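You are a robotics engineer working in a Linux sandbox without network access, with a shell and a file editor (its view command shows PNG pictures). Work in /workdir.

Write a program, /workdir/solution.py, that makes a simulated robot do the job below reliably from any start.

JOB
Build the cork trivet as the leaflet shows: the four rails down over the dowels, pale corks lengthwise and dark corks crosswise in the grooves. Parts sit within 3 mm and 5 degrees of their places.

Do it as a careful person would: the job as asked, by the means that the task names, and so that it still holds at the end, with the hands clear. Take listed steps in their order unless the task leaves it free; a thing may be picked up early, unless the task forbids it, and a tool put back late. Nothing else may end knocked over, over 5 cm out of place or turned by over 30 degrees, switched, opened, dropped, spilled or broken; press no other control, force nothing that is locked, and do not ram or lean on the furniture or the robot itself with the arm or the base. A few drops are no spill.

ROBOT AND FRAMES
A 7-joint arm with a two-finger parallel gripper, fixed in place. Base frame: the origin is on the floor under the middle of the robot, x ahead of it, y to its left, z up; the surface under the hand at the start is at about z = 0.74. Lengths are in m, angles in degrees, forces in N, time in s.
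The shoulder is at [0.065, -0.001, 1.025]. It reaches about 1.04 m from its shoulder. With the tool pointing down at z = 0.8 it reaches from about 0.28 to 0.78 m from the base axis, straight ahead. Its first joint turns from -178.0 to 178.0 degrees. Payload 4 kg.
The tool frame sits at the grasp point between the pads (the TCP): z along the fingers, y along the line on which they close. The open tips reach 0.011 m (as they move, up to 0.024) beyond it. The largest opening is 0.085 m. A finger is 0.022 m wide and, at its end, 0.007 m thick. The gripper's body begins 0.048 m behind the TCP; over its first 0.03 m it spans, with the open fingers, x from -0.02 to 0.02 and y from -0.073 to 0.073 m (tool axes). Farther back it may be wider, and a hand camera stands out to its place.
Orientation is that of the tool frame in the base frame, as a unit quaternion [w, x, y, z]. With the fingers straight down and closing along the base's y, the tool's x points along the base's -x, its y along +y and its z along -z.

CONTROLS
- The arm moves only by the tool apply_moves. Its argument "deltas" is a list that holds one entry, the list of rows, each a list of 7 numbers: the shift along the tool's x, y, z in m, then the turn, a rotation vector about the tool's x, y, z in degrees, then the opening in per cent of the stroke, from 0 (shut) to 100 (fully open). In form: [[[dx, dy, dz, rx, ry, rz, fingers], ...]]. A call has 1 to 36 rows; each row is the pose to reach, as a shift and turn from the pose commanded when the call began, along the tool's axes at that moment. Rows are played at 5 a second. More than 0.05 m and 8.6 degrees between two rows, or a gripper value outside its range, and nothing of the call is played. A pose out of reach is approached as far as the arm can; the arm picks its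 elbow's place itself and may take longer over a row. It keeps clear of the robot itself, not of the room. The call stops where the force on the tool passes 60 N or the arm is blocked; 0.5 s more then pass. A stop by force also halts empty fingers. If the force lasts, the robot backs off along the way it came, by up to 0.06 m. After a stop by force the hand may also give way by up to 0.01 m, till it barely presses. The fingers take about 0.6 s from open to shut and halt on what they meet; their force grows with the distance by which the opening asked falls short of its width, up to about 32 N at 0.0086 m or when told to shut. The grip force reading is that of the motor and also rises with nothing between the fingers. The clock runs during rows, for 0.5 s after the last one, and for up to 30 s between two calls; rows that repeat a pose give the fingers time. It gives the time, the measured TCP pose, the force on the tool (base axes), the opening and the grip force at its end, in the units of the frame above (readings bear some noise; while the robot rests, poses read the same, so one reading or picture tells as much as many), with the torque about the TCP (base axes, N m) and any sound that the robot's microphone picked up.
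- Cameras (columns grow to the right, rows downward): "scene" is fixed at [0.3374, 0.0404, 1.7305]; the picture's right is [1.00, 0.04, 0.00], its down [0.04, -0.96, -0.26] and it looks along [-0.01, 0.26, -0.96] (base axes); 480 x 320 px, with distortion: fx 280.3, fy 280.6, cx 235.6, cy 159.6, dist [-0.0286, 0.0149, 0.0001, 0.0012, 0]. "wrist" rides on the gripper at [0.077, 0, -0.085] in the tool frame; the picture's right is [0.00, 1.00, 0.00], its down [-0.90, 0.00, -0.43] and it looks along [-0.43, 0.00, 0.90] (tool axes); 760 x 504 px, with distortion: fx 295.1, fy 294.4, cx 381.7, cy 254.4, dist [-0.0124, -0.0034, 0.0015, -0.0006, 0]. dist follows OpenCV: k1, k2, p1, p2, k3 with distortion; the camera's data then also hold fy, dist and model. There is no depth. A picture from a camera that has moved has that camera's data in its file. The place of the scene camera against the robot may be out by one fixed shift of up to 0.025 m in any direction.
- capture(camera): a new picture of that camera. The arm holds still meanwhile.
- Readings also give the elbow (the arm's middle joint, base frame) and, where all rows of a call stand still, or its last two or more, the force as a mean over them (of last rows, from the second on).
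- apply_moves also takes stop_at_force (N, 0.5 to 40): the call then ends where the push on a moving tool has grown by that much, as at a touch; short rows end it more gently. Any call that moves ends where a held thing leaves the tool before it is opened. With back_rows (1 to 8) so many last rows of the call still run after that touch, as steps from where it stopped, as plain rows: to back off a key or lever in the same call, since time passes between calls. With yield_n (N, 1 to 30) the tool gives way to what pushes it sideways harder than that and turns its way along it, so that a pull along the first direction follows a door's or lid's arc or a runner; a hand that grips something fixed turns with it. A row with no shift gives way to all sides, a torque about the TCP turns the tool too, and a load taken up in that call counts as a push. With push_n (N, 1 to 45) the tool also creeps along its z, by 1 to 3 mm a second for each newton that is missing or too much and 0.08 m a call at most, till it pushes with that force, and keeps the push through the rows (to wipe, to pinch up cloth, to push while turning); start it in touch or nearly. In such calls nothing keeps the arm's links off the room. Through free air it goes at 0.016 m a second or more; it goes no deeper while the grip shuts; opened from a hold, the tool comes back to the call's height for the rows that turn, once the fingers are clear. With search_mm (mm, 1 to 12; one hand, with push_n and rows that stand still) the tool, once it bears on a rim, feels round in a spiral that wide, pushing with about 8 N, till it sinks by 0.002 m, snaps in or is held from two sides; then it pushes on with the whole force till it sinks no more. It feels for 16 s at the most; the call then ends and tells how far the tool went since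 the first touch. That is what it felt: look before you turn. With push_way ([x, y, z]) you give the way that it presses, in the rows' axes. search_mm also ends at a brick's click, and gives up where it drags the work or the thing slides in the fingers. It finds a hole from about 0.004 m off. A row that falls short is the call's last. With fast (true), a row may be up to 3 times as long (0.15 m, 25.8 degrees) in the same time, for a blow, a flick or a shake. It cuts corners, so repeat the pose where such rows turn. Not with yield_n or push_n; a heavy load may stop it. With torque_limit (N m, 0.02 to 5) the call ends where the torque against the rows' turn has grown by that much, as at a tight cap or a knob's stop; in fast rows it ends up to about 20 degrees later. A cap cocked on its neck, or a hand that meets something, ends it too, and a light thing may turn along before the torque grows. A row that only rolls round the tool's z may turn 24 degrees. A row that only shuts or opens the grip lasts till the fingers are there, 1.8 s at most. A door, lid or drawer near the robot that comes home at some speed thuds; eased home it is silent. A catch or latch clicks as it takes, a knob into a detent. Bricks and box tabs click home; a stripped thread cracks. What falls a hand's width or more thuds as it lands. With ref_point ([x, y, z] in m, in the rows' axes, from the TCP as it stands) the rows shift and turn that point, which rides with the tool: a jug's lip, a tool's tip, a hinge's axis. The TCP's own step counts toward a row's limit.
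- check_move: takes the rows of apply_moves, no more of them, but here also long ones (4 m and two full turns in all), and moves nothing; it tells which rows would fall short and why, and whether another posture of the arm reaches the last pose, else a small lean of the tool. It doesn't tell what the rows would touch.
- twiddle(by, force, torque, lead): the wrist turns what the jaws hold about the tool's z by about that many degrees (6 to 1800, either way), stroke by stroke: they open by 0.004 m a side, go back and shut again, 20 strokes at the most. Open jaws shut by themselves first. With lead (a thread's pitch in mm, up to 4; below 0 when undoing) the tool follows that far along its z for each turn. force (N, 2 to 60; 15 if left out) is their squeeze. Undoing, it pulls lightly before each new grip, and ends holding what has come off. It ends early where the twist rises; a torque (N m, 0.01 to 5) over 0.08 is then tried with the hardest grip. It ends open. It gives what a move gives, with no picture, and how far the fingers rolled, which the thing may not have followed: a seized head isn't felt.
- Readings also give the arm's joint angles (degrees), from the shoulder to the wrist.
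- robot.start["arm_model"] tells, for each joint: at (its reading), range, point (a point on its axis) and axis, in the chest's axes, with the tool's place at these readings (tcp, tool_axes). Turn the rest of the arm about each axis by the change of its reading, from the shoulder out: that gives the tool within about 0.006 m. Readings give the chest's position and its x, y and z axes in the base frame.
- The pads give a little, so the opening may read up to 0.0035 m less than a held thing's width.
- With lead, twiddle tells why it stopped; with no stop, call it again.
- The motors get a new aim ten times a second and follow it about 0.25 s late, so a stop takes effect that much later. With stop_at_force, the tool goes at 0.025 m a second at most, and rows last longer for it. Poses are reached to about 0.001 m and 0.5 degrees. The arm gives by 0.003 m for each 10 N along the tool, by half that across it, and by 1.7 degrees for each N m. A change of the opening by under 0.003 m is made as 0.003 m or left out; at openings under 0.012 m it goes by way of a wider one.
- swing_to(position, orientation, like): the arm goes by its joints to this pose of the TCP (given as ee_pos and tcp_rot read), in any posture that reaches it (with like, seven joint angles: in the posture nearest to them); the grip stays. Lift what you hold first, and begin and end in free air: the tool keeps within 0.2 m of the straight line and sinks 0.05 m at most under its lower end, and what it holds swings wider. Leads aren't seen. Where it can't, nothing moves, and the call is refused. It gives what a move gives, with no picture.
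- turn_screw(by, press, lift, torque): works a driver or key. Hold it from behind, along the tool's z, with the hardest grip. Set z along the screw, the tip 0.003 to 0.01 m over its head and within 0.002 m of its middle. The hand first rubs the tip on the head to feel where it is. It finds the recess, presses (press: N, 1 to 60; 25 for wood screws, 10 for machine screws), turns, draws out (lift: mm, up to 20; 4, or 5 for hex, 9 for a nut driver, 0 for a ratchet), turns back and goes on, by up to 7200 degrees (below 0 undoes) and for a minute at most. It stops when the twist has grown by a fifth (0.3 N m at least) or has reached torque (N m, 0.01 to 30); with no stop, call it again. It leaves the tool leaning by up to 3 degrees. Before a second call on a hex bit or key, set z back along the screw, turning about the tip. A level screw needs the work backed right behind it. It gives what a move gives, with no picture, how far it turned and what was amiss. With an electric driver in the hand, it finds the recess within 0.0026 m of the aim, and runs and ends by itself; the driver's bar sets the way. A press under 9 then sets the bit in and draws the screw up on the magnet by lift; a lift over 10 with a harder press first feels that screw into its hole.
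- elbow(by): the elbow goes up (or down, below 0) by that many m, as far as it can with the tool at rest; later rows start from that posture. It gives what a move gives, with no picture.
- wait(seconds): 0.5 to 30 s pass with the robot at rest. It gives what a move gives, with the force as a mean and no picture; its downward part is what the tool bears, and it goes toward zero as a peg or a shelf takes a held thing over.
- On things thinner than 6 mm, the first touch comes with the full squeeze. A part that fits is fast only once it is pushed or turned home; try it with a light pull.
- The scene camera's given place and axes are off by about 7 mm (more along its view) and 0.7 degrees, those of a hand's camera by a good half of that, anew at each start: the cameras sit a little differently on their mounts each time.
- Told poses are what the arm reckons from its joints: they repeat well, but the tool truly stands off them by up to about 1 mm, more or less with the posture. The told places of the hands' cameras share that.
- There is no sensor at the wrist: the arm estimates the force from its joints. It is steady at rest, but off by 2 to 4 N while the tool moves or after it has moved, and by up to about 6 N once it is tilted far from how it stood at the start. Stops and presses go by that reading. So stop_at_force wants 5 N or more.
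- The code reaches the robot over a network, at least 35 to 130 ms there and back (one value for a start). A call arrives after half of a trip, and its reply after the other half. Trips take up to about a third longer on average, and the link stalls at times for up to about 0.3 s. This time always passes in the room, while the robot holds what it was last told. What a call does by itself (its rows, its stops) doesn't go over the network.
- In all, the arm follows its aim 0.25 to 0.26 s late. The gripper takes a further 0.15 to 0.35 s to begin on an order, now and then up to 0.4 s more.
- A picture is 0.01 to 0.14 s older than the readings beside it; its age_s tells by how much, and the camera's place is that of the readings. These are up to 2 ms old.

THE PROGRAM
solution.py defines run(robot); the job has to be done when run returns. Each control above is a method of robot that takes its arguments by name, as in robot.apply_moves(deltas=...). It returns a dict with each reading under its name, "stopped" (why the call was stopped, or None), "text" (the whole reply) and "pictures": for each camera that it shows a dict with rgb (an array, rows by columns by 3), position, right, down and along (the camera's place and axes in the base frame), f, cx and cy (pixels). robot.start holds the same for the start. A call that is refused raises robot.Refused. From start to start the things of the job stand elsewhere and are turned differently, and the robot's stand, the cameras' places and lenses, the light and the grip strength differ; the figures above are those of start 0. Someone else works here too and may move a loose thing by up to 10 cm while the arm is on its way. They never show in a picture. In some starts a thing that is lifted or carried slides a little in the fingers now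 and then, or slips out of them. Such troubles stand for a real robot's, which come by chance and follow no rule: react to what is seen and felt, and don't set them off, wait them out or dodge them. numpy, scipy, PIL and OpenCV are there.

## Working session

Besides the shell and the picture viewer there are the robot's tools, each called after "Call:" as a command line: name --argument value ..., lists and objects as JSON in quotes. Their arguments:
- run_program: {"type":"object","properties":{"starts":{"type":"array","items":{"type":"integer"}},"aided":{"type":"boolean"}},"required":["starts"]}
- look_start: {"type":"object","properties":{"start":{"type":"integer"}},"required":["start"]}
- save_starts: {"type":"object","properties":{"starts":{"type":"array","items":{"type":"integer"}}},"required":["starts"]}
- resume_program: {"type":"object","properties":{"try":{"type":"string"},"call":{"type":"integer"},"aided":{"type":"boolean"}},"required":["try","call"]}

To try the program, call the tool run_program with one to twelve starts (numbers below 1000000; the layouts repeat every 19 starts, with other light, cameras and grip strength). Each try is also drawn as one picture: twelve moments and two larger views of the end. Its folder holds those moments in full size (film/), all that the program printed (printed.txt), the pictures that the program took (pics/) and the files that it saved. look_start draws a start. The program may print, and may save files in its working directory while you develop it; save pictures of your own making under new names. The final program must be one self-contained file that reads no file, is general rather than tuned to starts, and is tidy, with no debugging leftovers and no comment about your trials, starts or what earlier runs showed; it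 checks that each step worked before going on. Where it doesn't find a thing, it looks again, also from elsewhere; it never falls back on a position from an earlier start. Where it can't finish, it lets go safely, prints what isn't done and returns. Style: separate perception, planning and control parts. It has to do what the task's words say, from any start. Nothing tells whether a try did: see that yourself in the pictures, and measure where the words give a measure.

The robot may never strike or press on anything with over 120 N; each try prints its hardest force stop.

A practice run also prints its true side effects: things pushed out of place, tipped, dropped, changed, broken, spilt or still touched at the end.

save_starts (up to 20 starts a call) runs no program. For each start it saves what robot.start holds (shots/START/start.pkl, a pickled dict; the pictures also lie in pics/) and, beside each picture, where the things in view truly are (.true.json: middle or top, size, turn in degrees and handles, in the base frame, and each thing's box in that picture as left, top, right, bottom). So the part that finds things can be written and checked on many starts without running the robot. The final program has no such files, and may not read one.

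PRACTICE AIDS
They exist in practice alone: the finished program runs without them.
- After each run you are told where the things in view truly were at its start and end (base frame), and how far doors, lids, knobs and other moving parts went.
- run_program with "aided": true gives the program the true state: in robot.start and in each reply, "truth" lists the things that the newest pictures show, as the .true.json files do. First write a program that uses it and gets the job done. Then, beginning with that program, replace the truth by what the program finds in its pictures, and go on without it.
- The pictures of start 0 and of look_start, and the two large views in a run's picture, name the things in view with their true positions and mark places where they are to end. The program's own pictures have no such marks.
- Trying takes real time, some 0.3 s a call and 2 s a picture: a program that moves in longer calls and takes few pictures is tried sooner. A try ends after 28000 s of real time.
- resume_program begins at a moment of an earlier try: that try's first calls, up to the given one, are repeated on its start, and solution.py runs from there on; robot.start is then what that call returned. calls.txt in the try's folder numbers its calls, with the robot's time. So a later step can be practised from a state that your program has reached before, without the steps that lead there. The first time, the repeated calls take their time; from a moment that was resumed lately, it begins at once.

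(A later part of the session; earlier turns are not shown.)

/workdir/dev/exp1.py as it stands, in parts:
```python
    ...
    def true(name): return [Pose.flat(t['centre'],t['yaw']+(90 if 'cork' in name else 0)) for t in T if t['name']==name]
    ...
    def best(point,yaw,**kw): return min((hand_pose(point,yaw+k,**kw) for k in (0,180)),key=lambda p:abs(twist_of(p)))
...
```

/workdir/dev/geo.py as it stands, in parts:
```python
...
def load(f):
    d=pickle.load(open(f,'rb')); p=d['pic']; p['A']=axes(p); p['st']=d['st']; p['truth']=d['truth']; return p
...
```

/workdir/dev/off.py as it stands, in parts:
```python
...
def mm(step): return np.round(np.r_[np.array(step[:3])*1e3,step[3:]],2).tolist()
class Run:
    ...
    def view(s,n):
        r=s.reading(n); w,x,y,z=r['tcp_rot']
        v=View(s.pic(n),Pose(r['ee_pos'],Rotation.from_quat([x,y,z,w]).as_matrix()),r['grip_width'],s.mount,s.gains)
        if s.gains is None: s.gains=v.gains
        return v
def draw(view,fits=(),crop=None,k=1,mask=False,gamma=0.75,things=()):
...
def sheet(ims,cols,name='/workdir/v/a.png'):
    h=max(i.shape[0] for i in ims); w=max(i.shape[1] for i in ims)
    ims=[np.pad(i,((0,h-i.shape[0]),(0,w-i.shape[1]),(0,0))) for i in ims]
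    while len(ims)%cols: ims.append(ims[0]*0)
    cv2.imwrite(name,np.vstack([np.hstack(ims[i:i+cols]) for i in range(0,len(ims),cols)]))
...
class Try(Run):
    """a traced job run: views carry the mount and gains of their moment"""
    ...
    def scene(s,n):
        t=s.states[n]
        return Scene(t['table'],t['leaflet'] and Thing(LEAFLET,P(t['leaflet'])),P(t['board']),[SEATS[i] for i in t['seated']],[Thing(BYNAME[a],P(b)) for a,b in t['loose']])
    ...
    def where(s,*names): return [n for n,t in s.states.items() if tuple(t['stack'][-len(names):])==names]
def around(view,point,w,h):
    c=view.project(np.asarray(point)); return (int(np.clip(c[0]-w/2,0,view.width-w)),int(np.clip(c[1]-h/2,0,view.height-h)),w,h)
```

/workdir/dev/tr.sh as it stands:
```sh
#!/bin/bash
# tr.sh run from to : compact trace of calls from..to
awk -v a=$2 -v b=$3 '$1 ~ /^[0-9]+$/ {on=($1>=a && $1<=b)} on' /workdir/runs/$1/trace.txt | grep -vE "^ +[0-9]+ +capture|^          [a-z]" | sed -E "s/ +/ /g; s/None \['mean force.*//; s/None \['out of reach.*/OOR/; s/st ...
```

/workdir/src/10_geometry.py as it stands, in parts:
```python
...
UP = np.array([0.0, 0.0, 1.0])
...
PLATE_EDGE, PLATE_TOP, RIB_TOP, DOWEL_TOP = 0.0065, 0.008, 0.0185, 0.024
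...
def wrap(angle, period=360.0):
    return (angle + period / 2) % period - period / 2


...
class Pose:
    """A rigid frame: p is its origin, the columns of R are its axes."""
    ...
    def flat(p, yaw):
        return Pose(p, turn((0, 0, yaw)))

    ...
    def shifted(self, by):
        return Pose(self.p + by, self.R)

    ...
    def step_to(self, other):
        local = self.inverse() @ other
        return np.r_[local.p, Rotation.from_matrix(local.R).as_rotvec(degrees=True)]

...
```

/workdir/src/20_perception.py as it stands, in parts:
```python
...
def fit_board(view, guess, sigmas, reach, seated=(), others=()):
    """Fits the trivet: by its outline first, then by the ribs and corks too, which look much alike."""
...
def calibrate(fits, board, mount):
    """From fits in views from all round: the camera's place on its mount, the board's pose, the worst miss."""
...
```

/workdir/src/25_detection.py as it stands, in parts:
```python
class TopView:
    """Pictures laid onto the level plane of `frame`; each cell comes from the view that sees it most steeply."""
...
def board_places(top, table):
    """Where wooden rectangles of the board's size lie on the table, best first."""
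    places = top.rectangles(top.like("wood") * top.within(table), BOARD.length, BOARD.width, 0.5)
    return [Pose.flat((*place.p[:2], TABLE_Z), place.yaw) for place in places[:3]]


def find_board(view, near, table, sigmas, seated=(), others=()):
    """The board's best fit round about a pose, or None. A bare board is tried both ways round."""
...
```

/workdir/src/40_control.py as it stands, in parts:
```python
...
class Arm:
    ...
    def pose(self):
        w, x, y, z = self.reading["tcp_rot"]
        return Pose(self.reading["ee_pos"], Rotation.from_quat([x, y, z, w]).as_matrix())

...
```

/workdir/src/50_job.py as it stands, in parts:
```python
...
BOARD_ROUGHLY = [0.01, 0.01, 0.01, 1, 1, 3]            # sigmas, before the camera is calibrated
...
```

```bash
cd /workdir; dev/tr.sh 020_start9 0 62 | grep -vE "^ ?[0-9]+ mv" | head -60; echo ------; grep -n "!! " runs/020_start7/trace.txt runs/020_start11/trace.txt
```

```text
 0 > take_stock
 0 > sweep
 2 swing_to t=14 [-0.1208,-0.4482,1.1016] j [-120,26,-1,64,-11,93,104] g 0.0852 F [0.3,-1.2,-0.2]
 18 find_leaflet leaflet [0.676,0.016,0.74] -94 up[0.0,-0.34,0.94] 
 18 > calibrate
 20 find_board 0.41/0.47 [7.07,-3.87,4.51,-0.44,0.19,-1.99] 
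 21 elbow t=43 [0.4376,-0.0422,0.9089] j [-28,25,-15,105,-8,58,122] g 0.0852 F [1.0,-0.3,-2.4] OOR
 23 find_board 0.59/0.47 [4.58,6.72,4.84,1.08,0.45,-2.08] 
 25 find_board 0.38/0.42 [1.9,3.79,8.05,-1.73,0.93,177.34] 
 27 find_board 0.44/0.57 [-6.88,6.47,1.97,1.47,-0.33,178.16] 
 29 find_board 0.63/0.34 [7.07,10.44,6.1,-0.31,0.18,-2.34] 
 30 elbow t=55 [0.4582,0.0927,0.8604] j [24,28,16,110,-10,44,-59] g 0.0852 F [1.3,0.6,-0.4] OOR
 32 find_board 0.24/0.22 [1.71,5.54,1.27,0.3,-0.26,3.68] 
 33 elbow t=60 [0.429,0.1042,0.8247] j [46,39,22,106,8,52,-129] g 0.0852 F [0.1,0.0,-0.2] OOR
 33 !! calibrate the board was not seen well enough to calibrate the camera
 33 !! take_stock the board was not seen well enough to calibrate the camera
 33 > take_stock
 33 > sweep
 48 find_leaflet leaflet [0.672,0.024,0.74] -94 up[0.0,-0.34,0.94] 
 48 > calibrate
 50 find_board 0.39/0.52 [6.65,-3.49,4.94,-0.56,-0.03,-1.97] 
 51 elbow t=96 [0.4338,-0.0421,0.9052] j [-30,26,-18,106,-6,57,121] g 0.0852 F [-0.4,-0.2,-0.9] OOR
 53 find_board 0.56/0.45 [4.5,6.92,5.2,1.26,0.23,-2.0] 
 55 find_board 0.41/0.40 [2.11,3.83,8.33,-1.7,0.47,177.34] 
 57 find_board 0.47/0.57 [-6.93,6.13,1.75,0.66,0.82,-1.88] 
 59 find_board 0.60/0.36 [7.24,10.09,6.16,-0.25,0.28,-2.34] 
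 60 elbow t=108 [0.4581,0.0931,0.8604] j [24,28,14,110,-9,44,-60] g 0.0852 F [0.6,-0.2,0.4] OOR
 62 find_board 0.23/0.19 [3.0,6.01,2.41,0.29,-0.28,3.28] 
------
runs/020_start7/trace.txt:253: 117    !! pick the fingers met something on the way to the short rail
runs/020_start7/trace.txt:254: 117   !! fetch the fingers met something on the way to the short rail
runs/020_start11/trace.txt:215:  98    !! pick the short rail slipped out of the fingers
runs/020_start11/trace.txt:216:  98   !! fetch the short rail slipped out of the fingers
```

View /workdir/runs/020_start7/film.png

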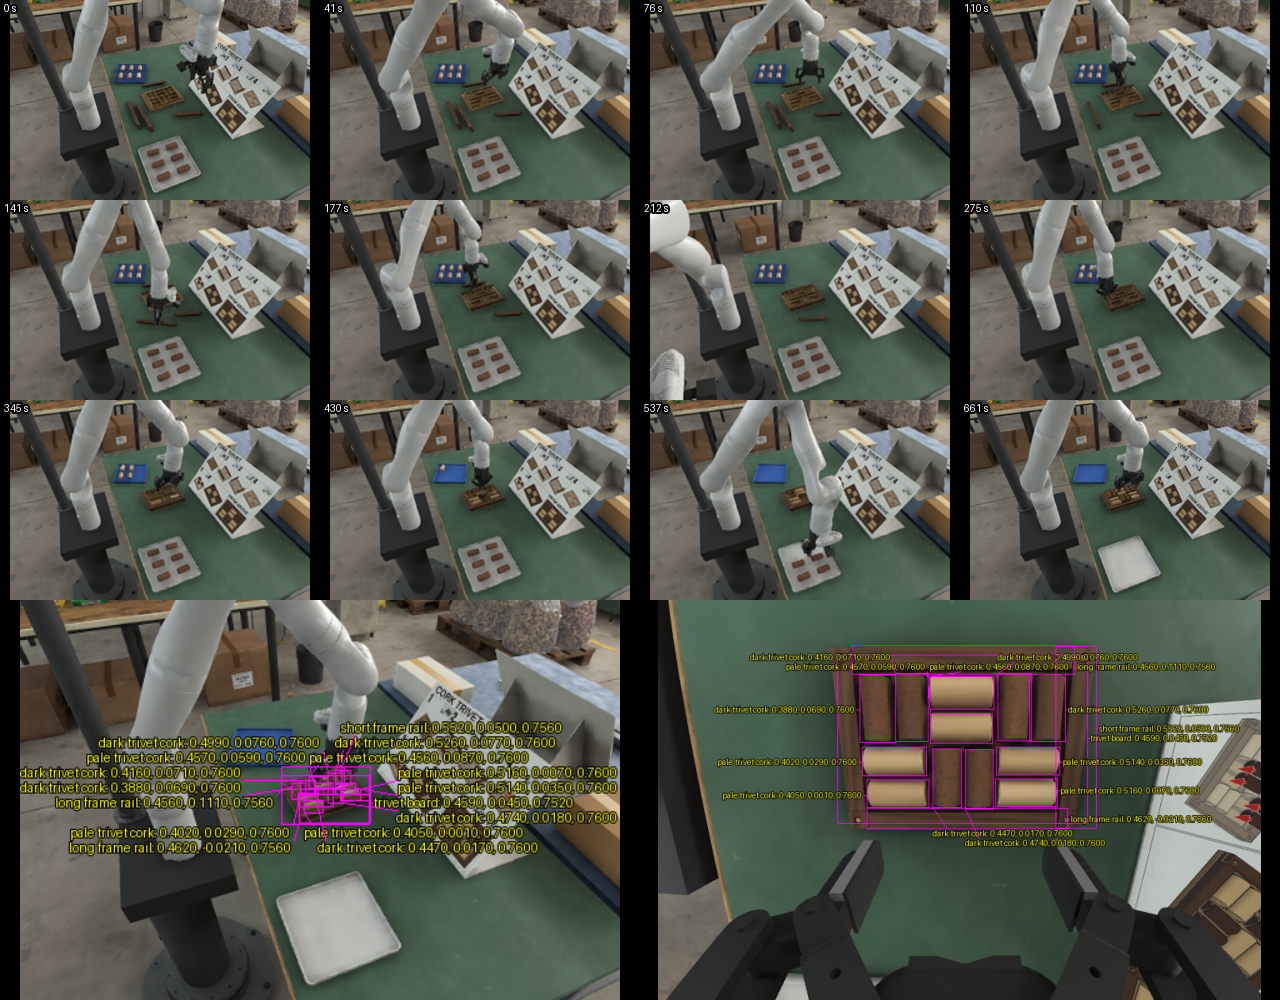

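```bash
cd /workdir && cat > dev/t15.py <<'EOF'
exec(open('/workdir/dev/off.py').read())
R=Try(sys.argv[1]); ims=[]
R.mount=Pose()
for n in R.where('calibrate')[:6]:
    v=R.view(n); sc=R.scene(n)
    f=find_board(v,sc.board,sc.table,BOARD_ROUGHLY)
    print(n,f.lengthwise,f.crosswise,[(len(m.found),m.found.sum()) for m in f.matches])
    ims.append(draw(v,[f],around(v,sc.board.p,420,300),1.5))
print(R.gains)
sheet(ims,2)
EOF
python3 dev/t15.py 020_start9
```

```text
20 0.41363636363636364 0.4739583333333333 [(172, np.int64(142)), (240, np.int64(95))]
23 0.587378640776699 0.4722222222222222 [(148, np.int64(143)), (238, np.int64(115))]
25 0.375 0.4230769230769231 [(134, np.int64(105)), (240, np.int64(88))]
27 0.4449760765550239 0.574468085106383 [(157, np.int64(151)), (240, np.int64(101))]
29 0.6268656716417911 0.3413173652694611 [(135, np.int64(127)), (233, np.int64(111))]
32 0.23853211009174313 0.2247191011235955 [(156, np.int64(36)), (240, np.int64(109))]
[1.31  1.309 1.319]
```

View /workdir/v/a.png

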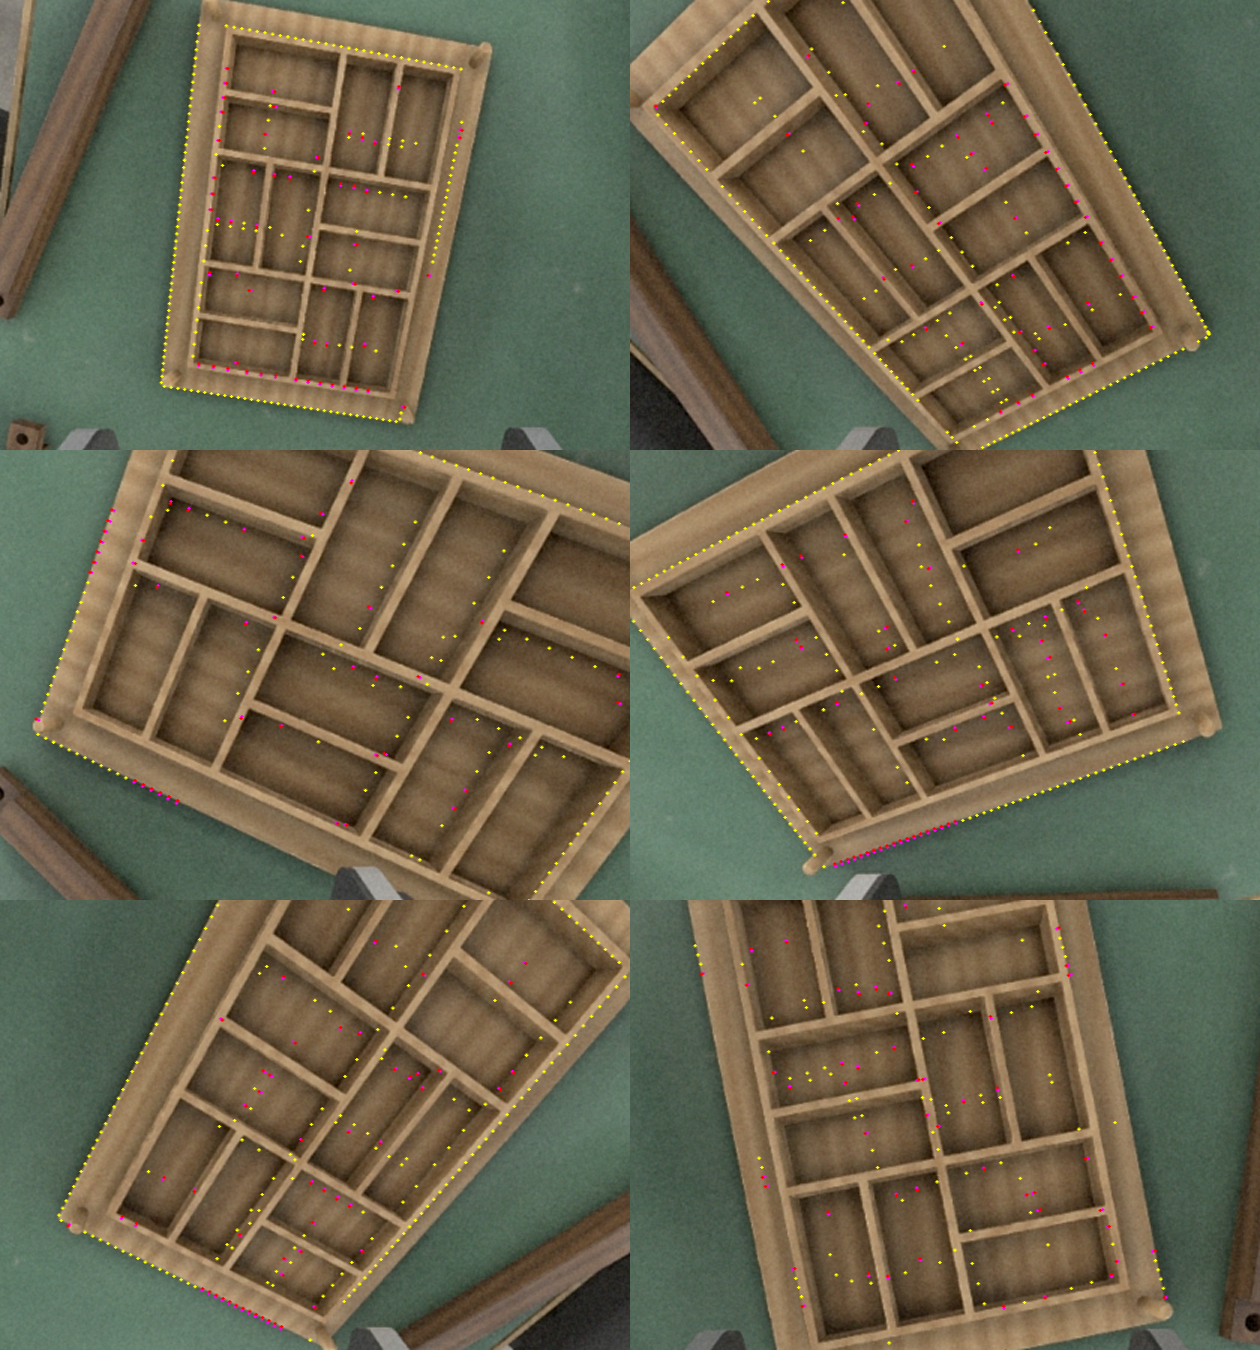

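```bash
cd /workdir && python3 - <<'EOF'
import json,glob
for s in range(19):
    out={}
    for f in glob.glob(f'shots/{s}/pics/*.true.json'):
        d=json.load(open(f))
        for t in (d if isinstance(d,list) else d.get('things',d)):
            if any(k in t['name'] for k in('board','rail','cork')): out.setdefault(t['name'],set()).add(tuple(t['size']))
    print(s,{k.replace('trivet ','').replace(' frame rail',''):sorted(v) for k,v in sorted(out.items())})
EOF
python3 - <<'EOF'
import pickle
l=pickle.load(open('/workdir/runs/020_start9/log.pkl','rb'))
for t in l[20][2]['truth']: print(t)
EOF
cat runs/020_start9/pics/$(ls runs/020_start9/pics | grep wrist.json | sed -n 10p)
```

```text
0 {'dark cork': [(0.024, 0.024, 0.049)], 'long': [(0.203, 0.016, 0.016)], 'pale cork': [(0.024, 0.024, 0.049)], 'short': [(0.147, 0.016, 0.016)], 'board': [(0.203, 0.147, 0.024)]}
1 {'dark cork': [(0.024, 0.024, 0.049)], 'long': [(0.203, 0.016, 0.016)], 'pale cork': [(0.024, 0.024, 0.049)], 'short': [(0.147, 0.016, 0.016)], 'board': [(0.203, 0.147, 0.024)]}
2 {'dark cork': [(0.024, 0.024, 0.049)], 'long': [(0.203, 0.016, 0.016)], 'pale cork': [(0.024, 0.024, 0.049)], 'short': [(0.147, 0.016, 0.016)], 'board': [(0.203, 0.147, 0.024)]}
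3 {'dark cork': [(0.024, 0.024, 0.049)], 'long': [(0.203, 0.016, 0.016)], 'pale cork': [(0.024, 0.024, 0.049)], 'short': [(0.147, 0.016, 0.016)], 'board': [(0.203, 0.147, 0.024)]}
4 {'dark cork': [(0.024, 0.024, 0.049)], 'long': [(0.203, 0.016, 0.016)], 'pale cork': [(0.024, 0.024, 0.049)], 'short': [(0.147, 0.016, 0.016)], 'board': [(0.203, 0.147, 0.024)]}
5 {'dark cork': [(0.024, 0.024, 0.049)], 'long': [(0.203, 0.016, 0.016)], 'pale cork': [(0.024, 0.024, 0.049)], 'short': [(0.147, 0.016, 0.016)], 'board': [(0.203, 0.147, 0.024)]}
6 {'dark cork': [(0.024, 0.024, 0.049)], 'long': [(0.203, 0.016, 0.016)], 'pale cork': [(0.024, 0.024, 0.049)], 'short': [(0.147, 0.016, 0.016)], 'board': [(0.203, 0.147, 0.024)]}
7 {'dark cork': [(0.024, 0.024, 0.049)], 'long': [(0.203, 0.016, 0.016)], 'pale cork': [(0.024, 0.024, 0.049)], 'short': [(0.147, 0.016, 0.016)], 'board': [(0.203, 0.147, 0.024)]}
8 {'dark cork': [(0.024, 0.024, 0.049)], 'long': [(0.203, 0.016, 0.016)], 'pale cork': [(0.024, 0.024, 0.049)], 'short': [(0.147, 0.016, 0.016)], 'board': [(0.203, 0.147, 0.024)]}
9 {'dark cork': [(0.024, 0.024, 0.049)], 'long': [(0.203, 0.016, 0.016)], 'pale cork': [(0.024, 0.024, 0.049)], 'short': [(0.147, 0.016, 0.016)], 'board': [(0.203, 0.147, 0.024)]}
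10 {'dark cork': [(0.024, 0.024, 0.049)], 'long': [(0.203, 0.016, 0.016)], 'pale cork': [(0.024, 0.024, 0.049)], 'short': [(0.147, 0.016, 0.016)], 'board': [(0.203, 0.147, 0.024)]}
11 {'dark cork': [(0.024, 0.024, 0.049)], 'long': [(0.203, 0.016, 0.016)], 'pale cork': [(0.024, 0.024, 0.049)], 'short': [(0.147, 0.016, 0.016)], 'board': [(0.203, 0.147, 0.024)]}
12 {'dark cork': [(0.024, 0.024, 0.049)], 'long': [(0.203, 0.016, 0.016)], 'pale cork': [(0.024, 0.024, 0.049)], 'short': [(0.147, 0.016, 0.016)], 'board': [(0.203, 0.147, 0.024)]}
13 {'dark cork': [(0.024, 0.024, 0.049)], 'long': [(0.203, 0.016, 0.016)], 'pale cork': [(0.024, 0.024, 0.049)], 'short': [(0.147, 0.016, 0.016)], 'board': [(0.203, 0.147, 0.024)]}
14 {'dark cork': [(0.024, 0.024, 0.049)], 'long': [(0.203, 0.016, 0.016)], 'pale cork': [(0.024, 0.024, 0.049)], 'short': [(0.147, 0.016, 0.016)], 'board': [(0.203, 0.147, 0.024)]}
15 {'dark cork': [(0.024, 0.024, 0.049)], 'long': [(0.203, 0.016, 0.016)], 'pale cork': [(0.024, 0.024, 0.049)], 'short': [(0.147, 0.016, 0.016)], 'board': [(0.203, 0.147, 0.024)]}
16 {'dark cork': [(0.024, 0.024, 0.049)], 'long': [(0.203, 0.016, 0.016)], 'pale cork': [(0.024, 0.024, 0.049)], 'short': [(0.147, 0.016, 0.016)], 'board': [(0.203, 0.147, 0.024)]}
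17 {'dark cork': [(0.024, 0.024, 0.049)], 'long': [(0.203, 0.016, 0.016)], 'pale cork': [(0.024, 0.024, 0.049)], 'short': [(0.147, 0.016, 0.016)], 'board': [(0.203, 0.147, 0.024)]}
18 {'dark cork': [(0.024, 0.024, 0.049)], 'long': [(0.203, 0.016, 0.016)], 'pale cork': [(0.024, 0.024, 0.049)], 'short': [(0.147, 0.016, 0.016)], 'board': [(0.203, 0.147, 0.024)]}
{'name': 'trivet board', 'centre': [0.423, 0.019, 0.752], 'size': [0.203, 0.147, 0.024], 'yaw': 95.0, 'tilt': 0, 'foot_top_z': [0.74, 0.764]}
{'name': 'pale trivet cork', 'centre': [0.406, 0.372, 0.756], 'size': [0.024, 0.024, 0.049], 'yaw': 7.0, 'tilt': 90, 'foot_top_z': [0.742, 0.77]}
{'name': 'pale trivet cork', 'centre': [0.462, 0.382, 0.756], 'size': [0.024, 0.024, 0.049], 'yaw': 10.0, 'tilt': 90, 'foot_top_z': [0.742, 0.77]}
{'name': 'pale trivet cork', 'centre': [0.518, 0.392, 0.756], 'size': [0.024, 0.024, 0.049], 'yaw': 13.0, 'tilt': 90, 'foot_top_z': [0.742, 0.77]}
{'name': 'pale trivet cork', 'centre': [0.421, 0.288, 0.756], 'size': [0.024, 0.024, 0.049], 'yaw': 7.0, 'tilt': 90, 'foot_top_z': [0.742, 0.77]}
{'name': 'pale trivet cork', 'centre': [0.477, 0.299, 0.756], 'size': [0.024, 0.024, 0.049], 'yaw': 10.0, 'tilt': 90, 'foot_top_z': [0.742, 0.77]}
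{'name': 'pale trivet cork', 'centre': [0.533, 0.309, 0.756], 'size': [0.024, 0.024, 0.049], 'yaw': 13.0, 'tilt': 90, 'foot_top_z': [0.742, 0.77]}
{'name': 'dark trivet cork', 'centre': [0.419, -0.198, 0.756], 'size': [0.024, 0.024, 0.049], 'yaw': 79.0, 'tilt': 90, 'foot_top_z': [0.742, 0.77]}
{'name': 'dark trivet cork', 'centre': [0.411, -0.255, 0.756], 'size': [0.024, 0.024, 0.049], 'yaw': 82.0, 'tilt': 90, 'foot_top_z': [0.742, 0.77]}
{'name': 'dark trivet cork', 'centre': [0.403, -0.311, 0.756], 'size': [0.024, 0.024, 0.049], 'yaw': 85.0, 'tilt': 90, 'foot_top_z': [0.742, 0.77]}
{'name': 'dark trivet cork', 'centre': [0.503, -0.21, 0.756], 'size': [0.024, 0.024, 0.049], 'yaw': 79.0, 'tilt': 90, 'foot_top_z': [0.742, 0.77]}
{'name': 'dark trivet cork', 'centre': [0.495, -0.267, 0.756], 'size': [0.024, 0.024, 0.049], 'yaw': 82.0, 'tilt': 90, 'foot_top_z': [0.742, 0.77]}
{'name': 'dark trivet cork', 'centre': [0.487, -0.323, 0.756], 'size': [0.024, 0.024, 0.049], 'yaw': 85.0, 'tilt': 90, 'foot_top_z': [0.742, 0.77]}
{'name': 'long frame rail', 'centre': [0.285, 0.029, 0.748], 'size': [0.203, 0.016, 0.016], 'yaw': -105.0, 'tilt': 0, 'foot_top_z': [0.74, 0.756]}
{'name': 'long frame rail', 'centre': [0.315, 0.294, 0.748], 'size': [0.203, 0.016, 0.016], 'yaw': -97.0, 'tilt': 0, 'foot_top_z': [0.74, 0.756]}
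{'name': 'short frame rail', 'centre': [0.589, 0.132, 0.748], 'size': [0.147, 0.016, 0.016], 'yaw': -65.0, 'tilt': 0, 'foot_top_z': [0.74, 0.756]}
{"position": [0.4251, 0.0084, 1.0096], "right": [0.9705, 0.241, 0.0011], "down": [0.2367, -0.9539, 0.1843], "along": [0.0454, -0.1786, -0.9829], "f": 295.1, "cx": 381.7, "cy": 254.4, "fy": 294.4, "dist": [-0.0124, -0.0034, 0.0015, -0.0006, 0], "model": "radial", "age_s": 0.03}
```

```bash
cd /workdir && for r in runs/0{09,10,11,12,13,19,20}*; do echo $r $(grep -E "^ +[0-9]+ +calibrate \(" $r/trace.txt | tail -1 | cut -c1-150) $(python3 -c "
import json;d=json.load(open('$r/pics/000_wrist.json'));print(d['f'],d['cx'])"); done
cat > dev/t16.py <<'EOF'
exec(open('/workdir/dev/off.py').read())
R=Try(sys.argv[1]); ims=[]
R.mount=Pose(); fits=[]
T=Pose.flat((0.423,0.019,0.74),95)
for n in R.where('calibrate')[:6]:
    v=R.view(n); best=None
    for dz in(0,0.01,0.02,0.03):
        for h in(0,180):
            pl=board_places(TopView([v],T.shifted(UP*(RIB_TOP+dz)),(0.28,0.28),0.002),R.scene(n).table)[0]
            g=Pose.flat(pl.p+UP*dz,T.yaw+wrap(pl.yaw-T.yaw,180)+h)
            f=fit_board(v,g,[.01,.01,.02,1,1,3],0.01)
            print('   ',dz,h,'%.2f'%f.support,end='')
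            if best is None or f.support>best.support: best=f
    print('\n',n,best.support,mm(T.step_to(best.pose)),'dist',np.linalg.norm(v.camera.p-T.p), 'along',(best.pose.p-T.p)@v.camera.R*1e3); fits.append(best)
m,b,miss=calibrate(fits,fits[0].pose,Pose()); print(mm(Pose().step_to(m)),b.p,b.yaw,miss)
EOF
python3 dev/t16.py 020_start9
```

```text
runs/009_start0 31 calibrate ([0.27, -0.08, 7.82, -0.09, -0.13, 0.49], [0.3465, 0.4167, 0.7401], -45.25, 0.18860039152429653) (0.10s) 295.1 381.7
runs/010_start0 35 calibrate ([0.2, -0.24, 7.43, -0.12, -0.04, 0.23], [0.3466, 0.4165, 0.7405], -44.99, np.float64(0.37381868811509433)) (0.13s) 295.1 381.7
runs/011_start1 35 calibrate ([-2.22, 3.62, 3.63, -0.36, 0.21, 0.06], [0.3417, 0.4355, 0.7396], -34.9, np.float64(0.19736982376778733)) (0.15s) 295.1 381.7
runs/011_start2 33 calibrate ([1.0, 0.9, -6.21, 0.15, -0.16, 0.4], [0.424, -0.1362, 0.7399], -81.54, np.float64(0.48106312941897666)) (0.14s) 295.1 381.7
runs/011_start3 36 calibrate ([-0.3, 2.82, 6.19, -0.41, -0.34, -0.4], [0.4303, -0.0152, 0.7402], -96.6, np.float64(0.3028286435666361)) (0.14s) 295.1 381.7
runs/011_start8 36 calibrate ([-2.77, -0.26, -0.76, -0.15, 0.08, -0.31], [0.424, 0.4329, 0.7403], -131.83, np.float64(0.34840226248770256)) (0.14s) 295.1 381.7
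runs/012_start1 35 calibrate ([-2.29, 4.04, 3.34, -0.29, 0.22, 0.06], [0.3416, 0.4354, 0.74], -34.9, np.float64(0.20781190409166603)) (0.11s) 295.1 381.7
runs/013_start2 33 calibrate ([0.96, 0.78, -6.13, 0.12, -0.17, 0.45], [0.4239, -0.1362, 0.7398], -81.6, np.float64(0.38709725584622573)) (0.10s) 295.1 381.7
runs/013_start3 67 calibrate ([-0.35, 2.68, 6.15, -0.46, -0.33, -0.39], [0.4324, -0.0959, 0.7401], -96.38, np.float64(0.33435975100741955)) (0.11s) 295.1 381.7
runs/019_start3 36 calibrate ([-0.21, 2.55, 6.23, -0.48, -0.35, -0.43], [0.4304, -0.0153, 0.74], -96.58, np.float64(0.2840900031437942)) (0.11s) 295.1 381.7
runs/019_start6 34 calibrate ([-2.44, 0.76, 0.31, -0.13, -0.36, 0.33], [0.4859, 0.0423, 0.7398], -98.5, np.float64(0.5312796605755212)) (0.12s) 295.1 381.7
runs/020_start11 36 calibrate ([-0.13, 4.97, 4.3, 0.22, -0.3, 0.42], [0.4927, 0.3893, 0.7397], -47.77, np.float64(0.32254335445586535)) (0.13s) 295.1 381.7
runs/020_start18 35 calibrate ([3.51, -0.19, 0.4, 0.32, -0.02, -0.14], [0.4449, 0.4419, 0.7407], -45.24, np.float64(0.40624708294692163)) (0.13s) 295.1 381.7
runs/020_start7 34 calibrate ([-0.34, 2.16, -3.92, 0.5, -0.09, 0.37], [0.4581, 0.0458, 0.7401], 2.97, np.float64(0.3486034158742817)) (0.13s) 295.1 381.7
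runs/020_start9 295.1 381.7
    0 0 0.33    0 180 0.45    0.01 0 0.99    0.01 180 0.83    0.02 0 0.99    0.02 180 0.83    0.03 0 0.99    0.03 180 0.83
 20 0.9872770174023647 [3.57, 1.75, 19.43, 0.2, -0.02, -0.35] dist 0.26981647466379816 along [ -1.149  -0.15  -19.802]
    0 0 0.44    0 180 0.47    0.01 0 0.99    0.01 180 0.83    0.02 0 0.99    0.02 180 0.82    0.03 0 0.99    0.03 180 0.83
 23 0.9890235797621492 [8.16, -4.41, 17.8, 0.24, -0.14, -0.39] dist 0.21897529541023575 along [ -0.497  -0.746 -20.049]
    0 0 0.40    0 180 0.39    0.01 0 0.36    0.01 180 0.39    0.02 0 0.99    0.02 180 0.76    0.03 0 0.99    0.03 180 0.75
 25 0.9911018682079387 [-1.82, -6.06, 19.2, -0.05, -0.06, -0.42] dist 0.19559667686338642 along [ -0.603  -1.088 -20.172]
    0 0 0.40    0 180 0.40    0.01 0 0.99    0.01 180 0.83    0.02 0 0.99    0.02 180 0.83    0.03 0 0.40    0.03 180 0.42
 27 0.989319189110311 [-2.59, -10.97, 18.4, -0.24, -0.27, -0.38] dist 0.21900641543114674 along [ -1.578  -2.256 -21.399]
    0 0 0.43    0 180 0.45    0.01 0 0.99    0.01 180 0.80    0.02 0 0.99    0.02 180 0.81    0.03 0 0.38    0.03 180 0.44
 29 0.9880290344912499 [-7.97, -8.3, 17.53, -0.25, 0.07, -0.4] dist 0.2189946574690808 along [ -3.291  -2.348 -20.577]
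    0 0 0.23    0 180 0.23    0.01 0 0.98    0.01 180 0.80    0.02 0 0.98    0.02 180 0.80    0.03 0 0.41    0.03 180 0.42
 32 0.9808339099415062 [-1.78, -3.76, 20.64, -0.31, 0.19, -0.23] dist 0.20002702317437013 along [ -4.027  -0.721 -20.657]
[1.59, -0.96, 20.49, -0.41, 0.23, -0.02] [0.425 0.018 0.739] 94.74190446625717 0.34210639782420693
```

```bash
cd /workdir && dev/tr.sh 020_start7 111 119; python3 - <<'EOF'
import pickle
for d,a,b in(('020_start7',108,140),('020_start11',90,120)):
    l=pickle.load(open('/workdir/runs/%s/log.pkl'%d,'rb')); last=None
    for n in range(a,b):
        r=l[n][2]
        if isinstance(r,dict) and r.get('truth'):
            x=[(t['centre'],t['yaw'],t['tilt']) for t in r['truth'] if 'short' in t['name']]
            if x!=last: print(d,n,l[n][0],x)
            last=x
EOF
dev/tr.sh 020_start11 92 99
```

```text
 111 mv 6 t=196 [0.4618,-0.0123,0.8616] j [-30,31,-28,109,5,45,95] g 0.0851 F [-0.4,-0.2,0.4]
 112 fit_board 0.98/0.91 [-0.39,-0.52,-0.22,0.02,0.08,-0.05] 
 113 elbow t=197 [0.4618,-0.0124,0.8614] j [-24,30,-19,109,-2,45,102] g 0.0851 F [-0.6,-2.4,0.1] OOR
 113 > fetch
 113 choose_part short rail [0.5316,-0.1227,0.7481] 164 up[-0.0,-0.0,1.0] 
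 113 plan_grasp ([0.5262,-0.1211,0.773],'lean',[0.0,-0.0,0.0],'tw -2',0.034,True,float64(0.0)) 
 114 mv 17 t=202 [0.5262,-0.122,0.8521] j [-4,36,18,96,-14,50,11] g 0.0334 F [-1.5,0.1,-0.9]
 114 > sight_part
 115 fit_level 1.00/0.89 short rail [0.5322,-0.1234,0.747] 164 up[-0.0,-0.0,1.0] 
 115 > pick
 115 plan_grasp ([0.5267,-0.1218,0.772],'lean',[-0.0,-0.0,0.0],'tw -2',0.034,True,float64(0.0)) 
 116 mv 3 t=203 [0.526,-0.1215,0.802] j [-4,41,16,98,-15,43,12] g 0.0334 F [-0.9,-0.6,0.0]
 117 mv 8 t=205 [0.5277,-0.1222,0.7753] j [-5,44,15,99,-16,39,12] g 0.0338 F [-2.8,-0.5,5.7]
 117 feel left 0.0033 
 117 !! pick the fingers met something on the way to the short rail
 117 !! fetch the fingers met something on the way to the short rail
 118 mv 4 t=207 [0.5266,-0.1218,0.8176] j [-4,39,16,98,-14,45,11] g 0.0334 F [-2.0,0.2,0.7]
 118 > take_stock
 118 > sweep
 119 mv 22 t=212 [0.0021,-0.5598,1.1017] j [-98,39,12,42,-19,103,103] g 0.0847 F [-0.6,-0.7,0.3]
020_start7 108 apply_moves [([0.552, 0.051, 0.756], 93.0, 0)]
020_start11 90 apply_moves [([0.362, 0.318, 0.748], 120.0, 0)]
020_start11 98 apply_moves [([0.36, 0.316, 0.748], 118.0, 0)]
 92 mv 3 t=154 [0.3624,0.3153,0.8533] j [27,34,-28,104,21,47,55] g 0.034 F [0.0,-0.7,-1.1]
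 92 > sight_part
 93 fit_level 0.98/1.00 short rail [0.3606,0.3189,0.7474] 120 up[0.0,-0.0,1.0] 
 93 > pick
 93 plan_grasp ([0.3634,0.314,0.7724],'lean',[0.0,0.0,-0.0],'tw 74',0.034,True,float64(0.0)) 
 94 mv 3 t=155 [0.3635,0.3142,0.8012] j [29,39,-25,106,24,40,52] g 0.034 F [0.6,-0.8,-1.1]
 95 mv 7 t=157 [0.3638,0.3137,0.7728] j [31,42,-22,107,26,35,50] g 0.034 F [0.3,-0.2,0.5]
 95 feel left 0.0004 
 96 mv 1 t=159 [0.3638,0.3137,0.7729] j [31,42,-22,107,26,35,50] g 0.016 F [0.4,-0.2,0.5] 
 97 fit_part short rail 0.97/1.00 [-0.04,-0.04,-0.23,0.0,-0.3,-0.13] 
 97 fit_held ('short rail',[-0.04,-0.04,-0.23,0.0,-0.3,-0.13]) 
 98 mv 3 t=160 [0.3635,0.3137,0.8031] j [29,39,-25,106,24,40,52] g 0.0 F [-0.9,0.0,-2.4] stopped in row 3: the held thing left the tool; the commande ['stopped in row 3: 
 98 !! pick the short rail slipped out of the fingers
 98 !! fetch the short rail slipped out of the fingers
 99 mv 2 t=161 [0.3633,0.3134,0.8204] j [28,37,-26,106,23,42,52] g 0.0 F [0.7,1.3,-0.9]
 99 > take_stock
 99 > sweep
```

```bash
cd /workdir && dev/tr.sh 020_start7 120 150 | grep -E "choose_part|fit_level|feel|fit_held"; python3 - <<'EOF'
import pickle
l=pickle.load(open('/workdir/runs/020_start7/log.pkl','rb'))
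for n in(115,116,117,118): print(n,l[n][0],l[n][2]['text'].replace('\n',' | ')[:330]); 
print(l[117][1])
for n in range(112,145):
    r=l[n][2]
    x=[(t['name'][:5],t['centre'],t['yaw'],t['tilt']) for t in r.get('truth',[]) if 'short' in t['name']]
    print(n,x,end='; ')
EOF
```

```text
 134 choose_part short rail [0.4432,-0.1249,0.7475] 162 up[-0.0,-0.0,1.0] 
 136 fit_level 1.00/0.96 short rail [0.4431,-0.126,0.7473] 162 up[-0.0,-0.0,1.0] 
 138 feel left -0.0002 
 140 fit_held ('short rail',[0.37,-0.3,0.02,0.0,-0.04,-0.63]) 
 143 fit_held ('short rail',[-1.23,-0.63,-0.02,0.02,0.22,-0.37]) 
 145 feel left 0.0019 
 146 fit_held ('short rail',[0.28,0.14,-0.19,-0.0,-1.74,-0.03]) 
 149 fit_held ('short rail',[-0.21,0.21,-0.33,-0.01,-0.16,0.03]) 
115 capture taken
116 apply_moves t: 202.9 | ee_pos: [0.526, -0.1215, 0.802] | tcp_rot: [0.001, 0.99, -0.143, 0.0] | ft_force: [-0.9, -0.6, 0.0] | ft_torque: [0.06, -0.12, 0.18] | grip_width: 0.0334 | grip_force: 0.2 | joint angles: [-4.3, 40.8, 16.2, 98.4, -15.3, 43.0, 11.6] | elbow: [0.335, -0.0259, 1.3422] | joints allow a turn about the tool's z of: [230.0, 
117 apply_moves t: 205.2 | ee_pos: [0.5277, -0.1222, 0.7753] | tcp_rot: [0.003, 0.99, -0.142, 0.001] | ft_force: [-2.8, -0.5, 5.7] | ft_torque: [0.05, -0.2, 0.06] | grip_width: 0.0338 | grip_force: 0.0 | joint angles: [-4.8, 43.6, 15.3, 99.0, -16.1, 39.4, 12.2] | elbow: [0.3502, -0.0299, 1.3281] | joints allow a turn about the tool's z of: [230
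118 apply_moves t: 206.6 | ee_pos: [0.5266, -0.1218, 0.8176] | tcp_rot: [0.001, 0.99, -0.142, 0.001] | ft_force: [-2.0, 0.2, 0.7] | ft_torque: [-0.03, -0.33, -0.01] | grip_width: 0.0334 | grip_force: 0.1 | joint angles: [-4.1, 39.2, 16.5, 97.7, -14.5, 45.1, 11.0] | elbow: [0.326, -0.025, 1.3501] | joints allow a turn about the tool's z of: [230
{'deltas': [[[0.0007763842906848284, 9.391681910389874e-05, 0.005000135909383863, 0.11368887478541828, 0.004485038362542611, -0.03488074108710447, 40.0], [0.000776662074053247, 8.682059673304626e-05, 0.008576371503866032, 0.11368887478541832, 0.004485038362542611, -0.034880741087102055, 40.0], [0.0007769398574215547, 7.972437436219032e-05, 0.012152607098348311, 0.11368887478541832, 0.004485038362542611, -0.034880741087102055, 40.0], [0.0007772176407898623, 7.262815199132397e-05, 0.01572884269283059, 0.11368887478541832, 0.004485038362542611, -0.034880741087102055, 40.0], [0.00077749542415817, 6.553192962044027e-05, 0.019305078287312982, 0.11368887478541832, 0.004485038362542611, -0.034880741087102055, 40.0], [0.0007777732075263666, 5.843570724962943e-05, 0.02288131388179515, 0.11368887478541832, 0.004485038362542611, -0.034880741087102055, 40.0], [0.0007780509908946742, 5.1339484878745734e-05, 0.02645754947627743, 0.11368887478541832, 0.004485038362542611, -0.034880741087102055, 40.0], [0.0007783287742629819, 4.424326250790714e-05, 0.03003378507075971, 0.11368887478541832, 0.004485038362542611, -0.034880741087102055, 40.0]]], 'stop_at_force': 8.0}
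112 [('short', [0.552, 0.051, 0.756], 93.0, 0)]; 113 [('short', [0.552, 0.051, 0.756], 93.0, 0)]; 114 [('short', [0.552, 0.051, 0.756], 93.0, 0)]; 115 [('short', [0.552, 0.051, 0.756], 93.0, 0)]; 116 [('short', [0.552, 0.051, 0.756], 93.0, 0)]; 117 [('short', [0.552, 0.051, 0.756], 93.0, 0)]; 118 [('short', [0.552, 0.051, 0.756], 93.0, 0)]; 119 [('short', [0.552, 0.051, 0.756], 93.0, 0)]; 120 [('short', [0.552, 0.051, 0.756], 93.0, 0)]; 121 [('short', [0.552, 0.051, 0.756], 93.0, 0)]; 122 [('short', [0.552, 0.051, 0.756], 93.0, 0)]; 123 [('short', [0.552, 0.051, 0.756], 93.0, 0)]; 124 [('short', [0.552, 0.051, 0.756], 93.0, 0)]; 125 [('short', [0.552, 0.051, 0.756], 93.0, 0)]; 126 [('short', [0.552, 0.051, 0.756], 93.0, 0)]; 127 [('short', [0.552, 0.051, 0.756], 93.0, 0)]; 128 [('short', [0.552, 0.051, 0.756], 93.0, 0)]; 129 [('short', [0.552, 0.051, 0.756], 93.0, 0)]; 130 [('short', [0.552, 0.051, 0.756], 93.0, 0)]; 131 [('short', [0.552, 0.051, 0.756], 93.0, 0)]; 132 [('short', [0.552, 0.051, 0.756], 93.0, 0)]; 133 [('short', [0.552, 0.051, 0.756], 93.0, 0)]; 134 [('short', [0.552, 0.051, 0.756], 93.0, 0)]; 135 [('short', [0.552, 0.051, 0.756], 93.0, 0)]; 136 [('short', [0.552, 0.051, 0.756], 93.0, 0)]; 137 [('short', [0.552, 0.051, 0.756], 93.0, 0)]; 138 [('short', [0.552, 0.051, 0.756], 93.0, 0)]; 139 [('short', [0.552, 0.051, 0.756], 93.0, 0)]; 140 [('short', [0.552, 0.051, 0.756], 93.0, 0)]; 141 [('short', [0.552, 0.051, 0.756], 93.0, 0)]; 142 [('short', [0.552, 0.051, 0.756], 93.0, 0)]; 143 [('short', [0.552, 0.051, 0.756], 93.0, 0)]; 144 [('short', [0.552, 0.051, 0.756], 93.0, 0)]; 
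```

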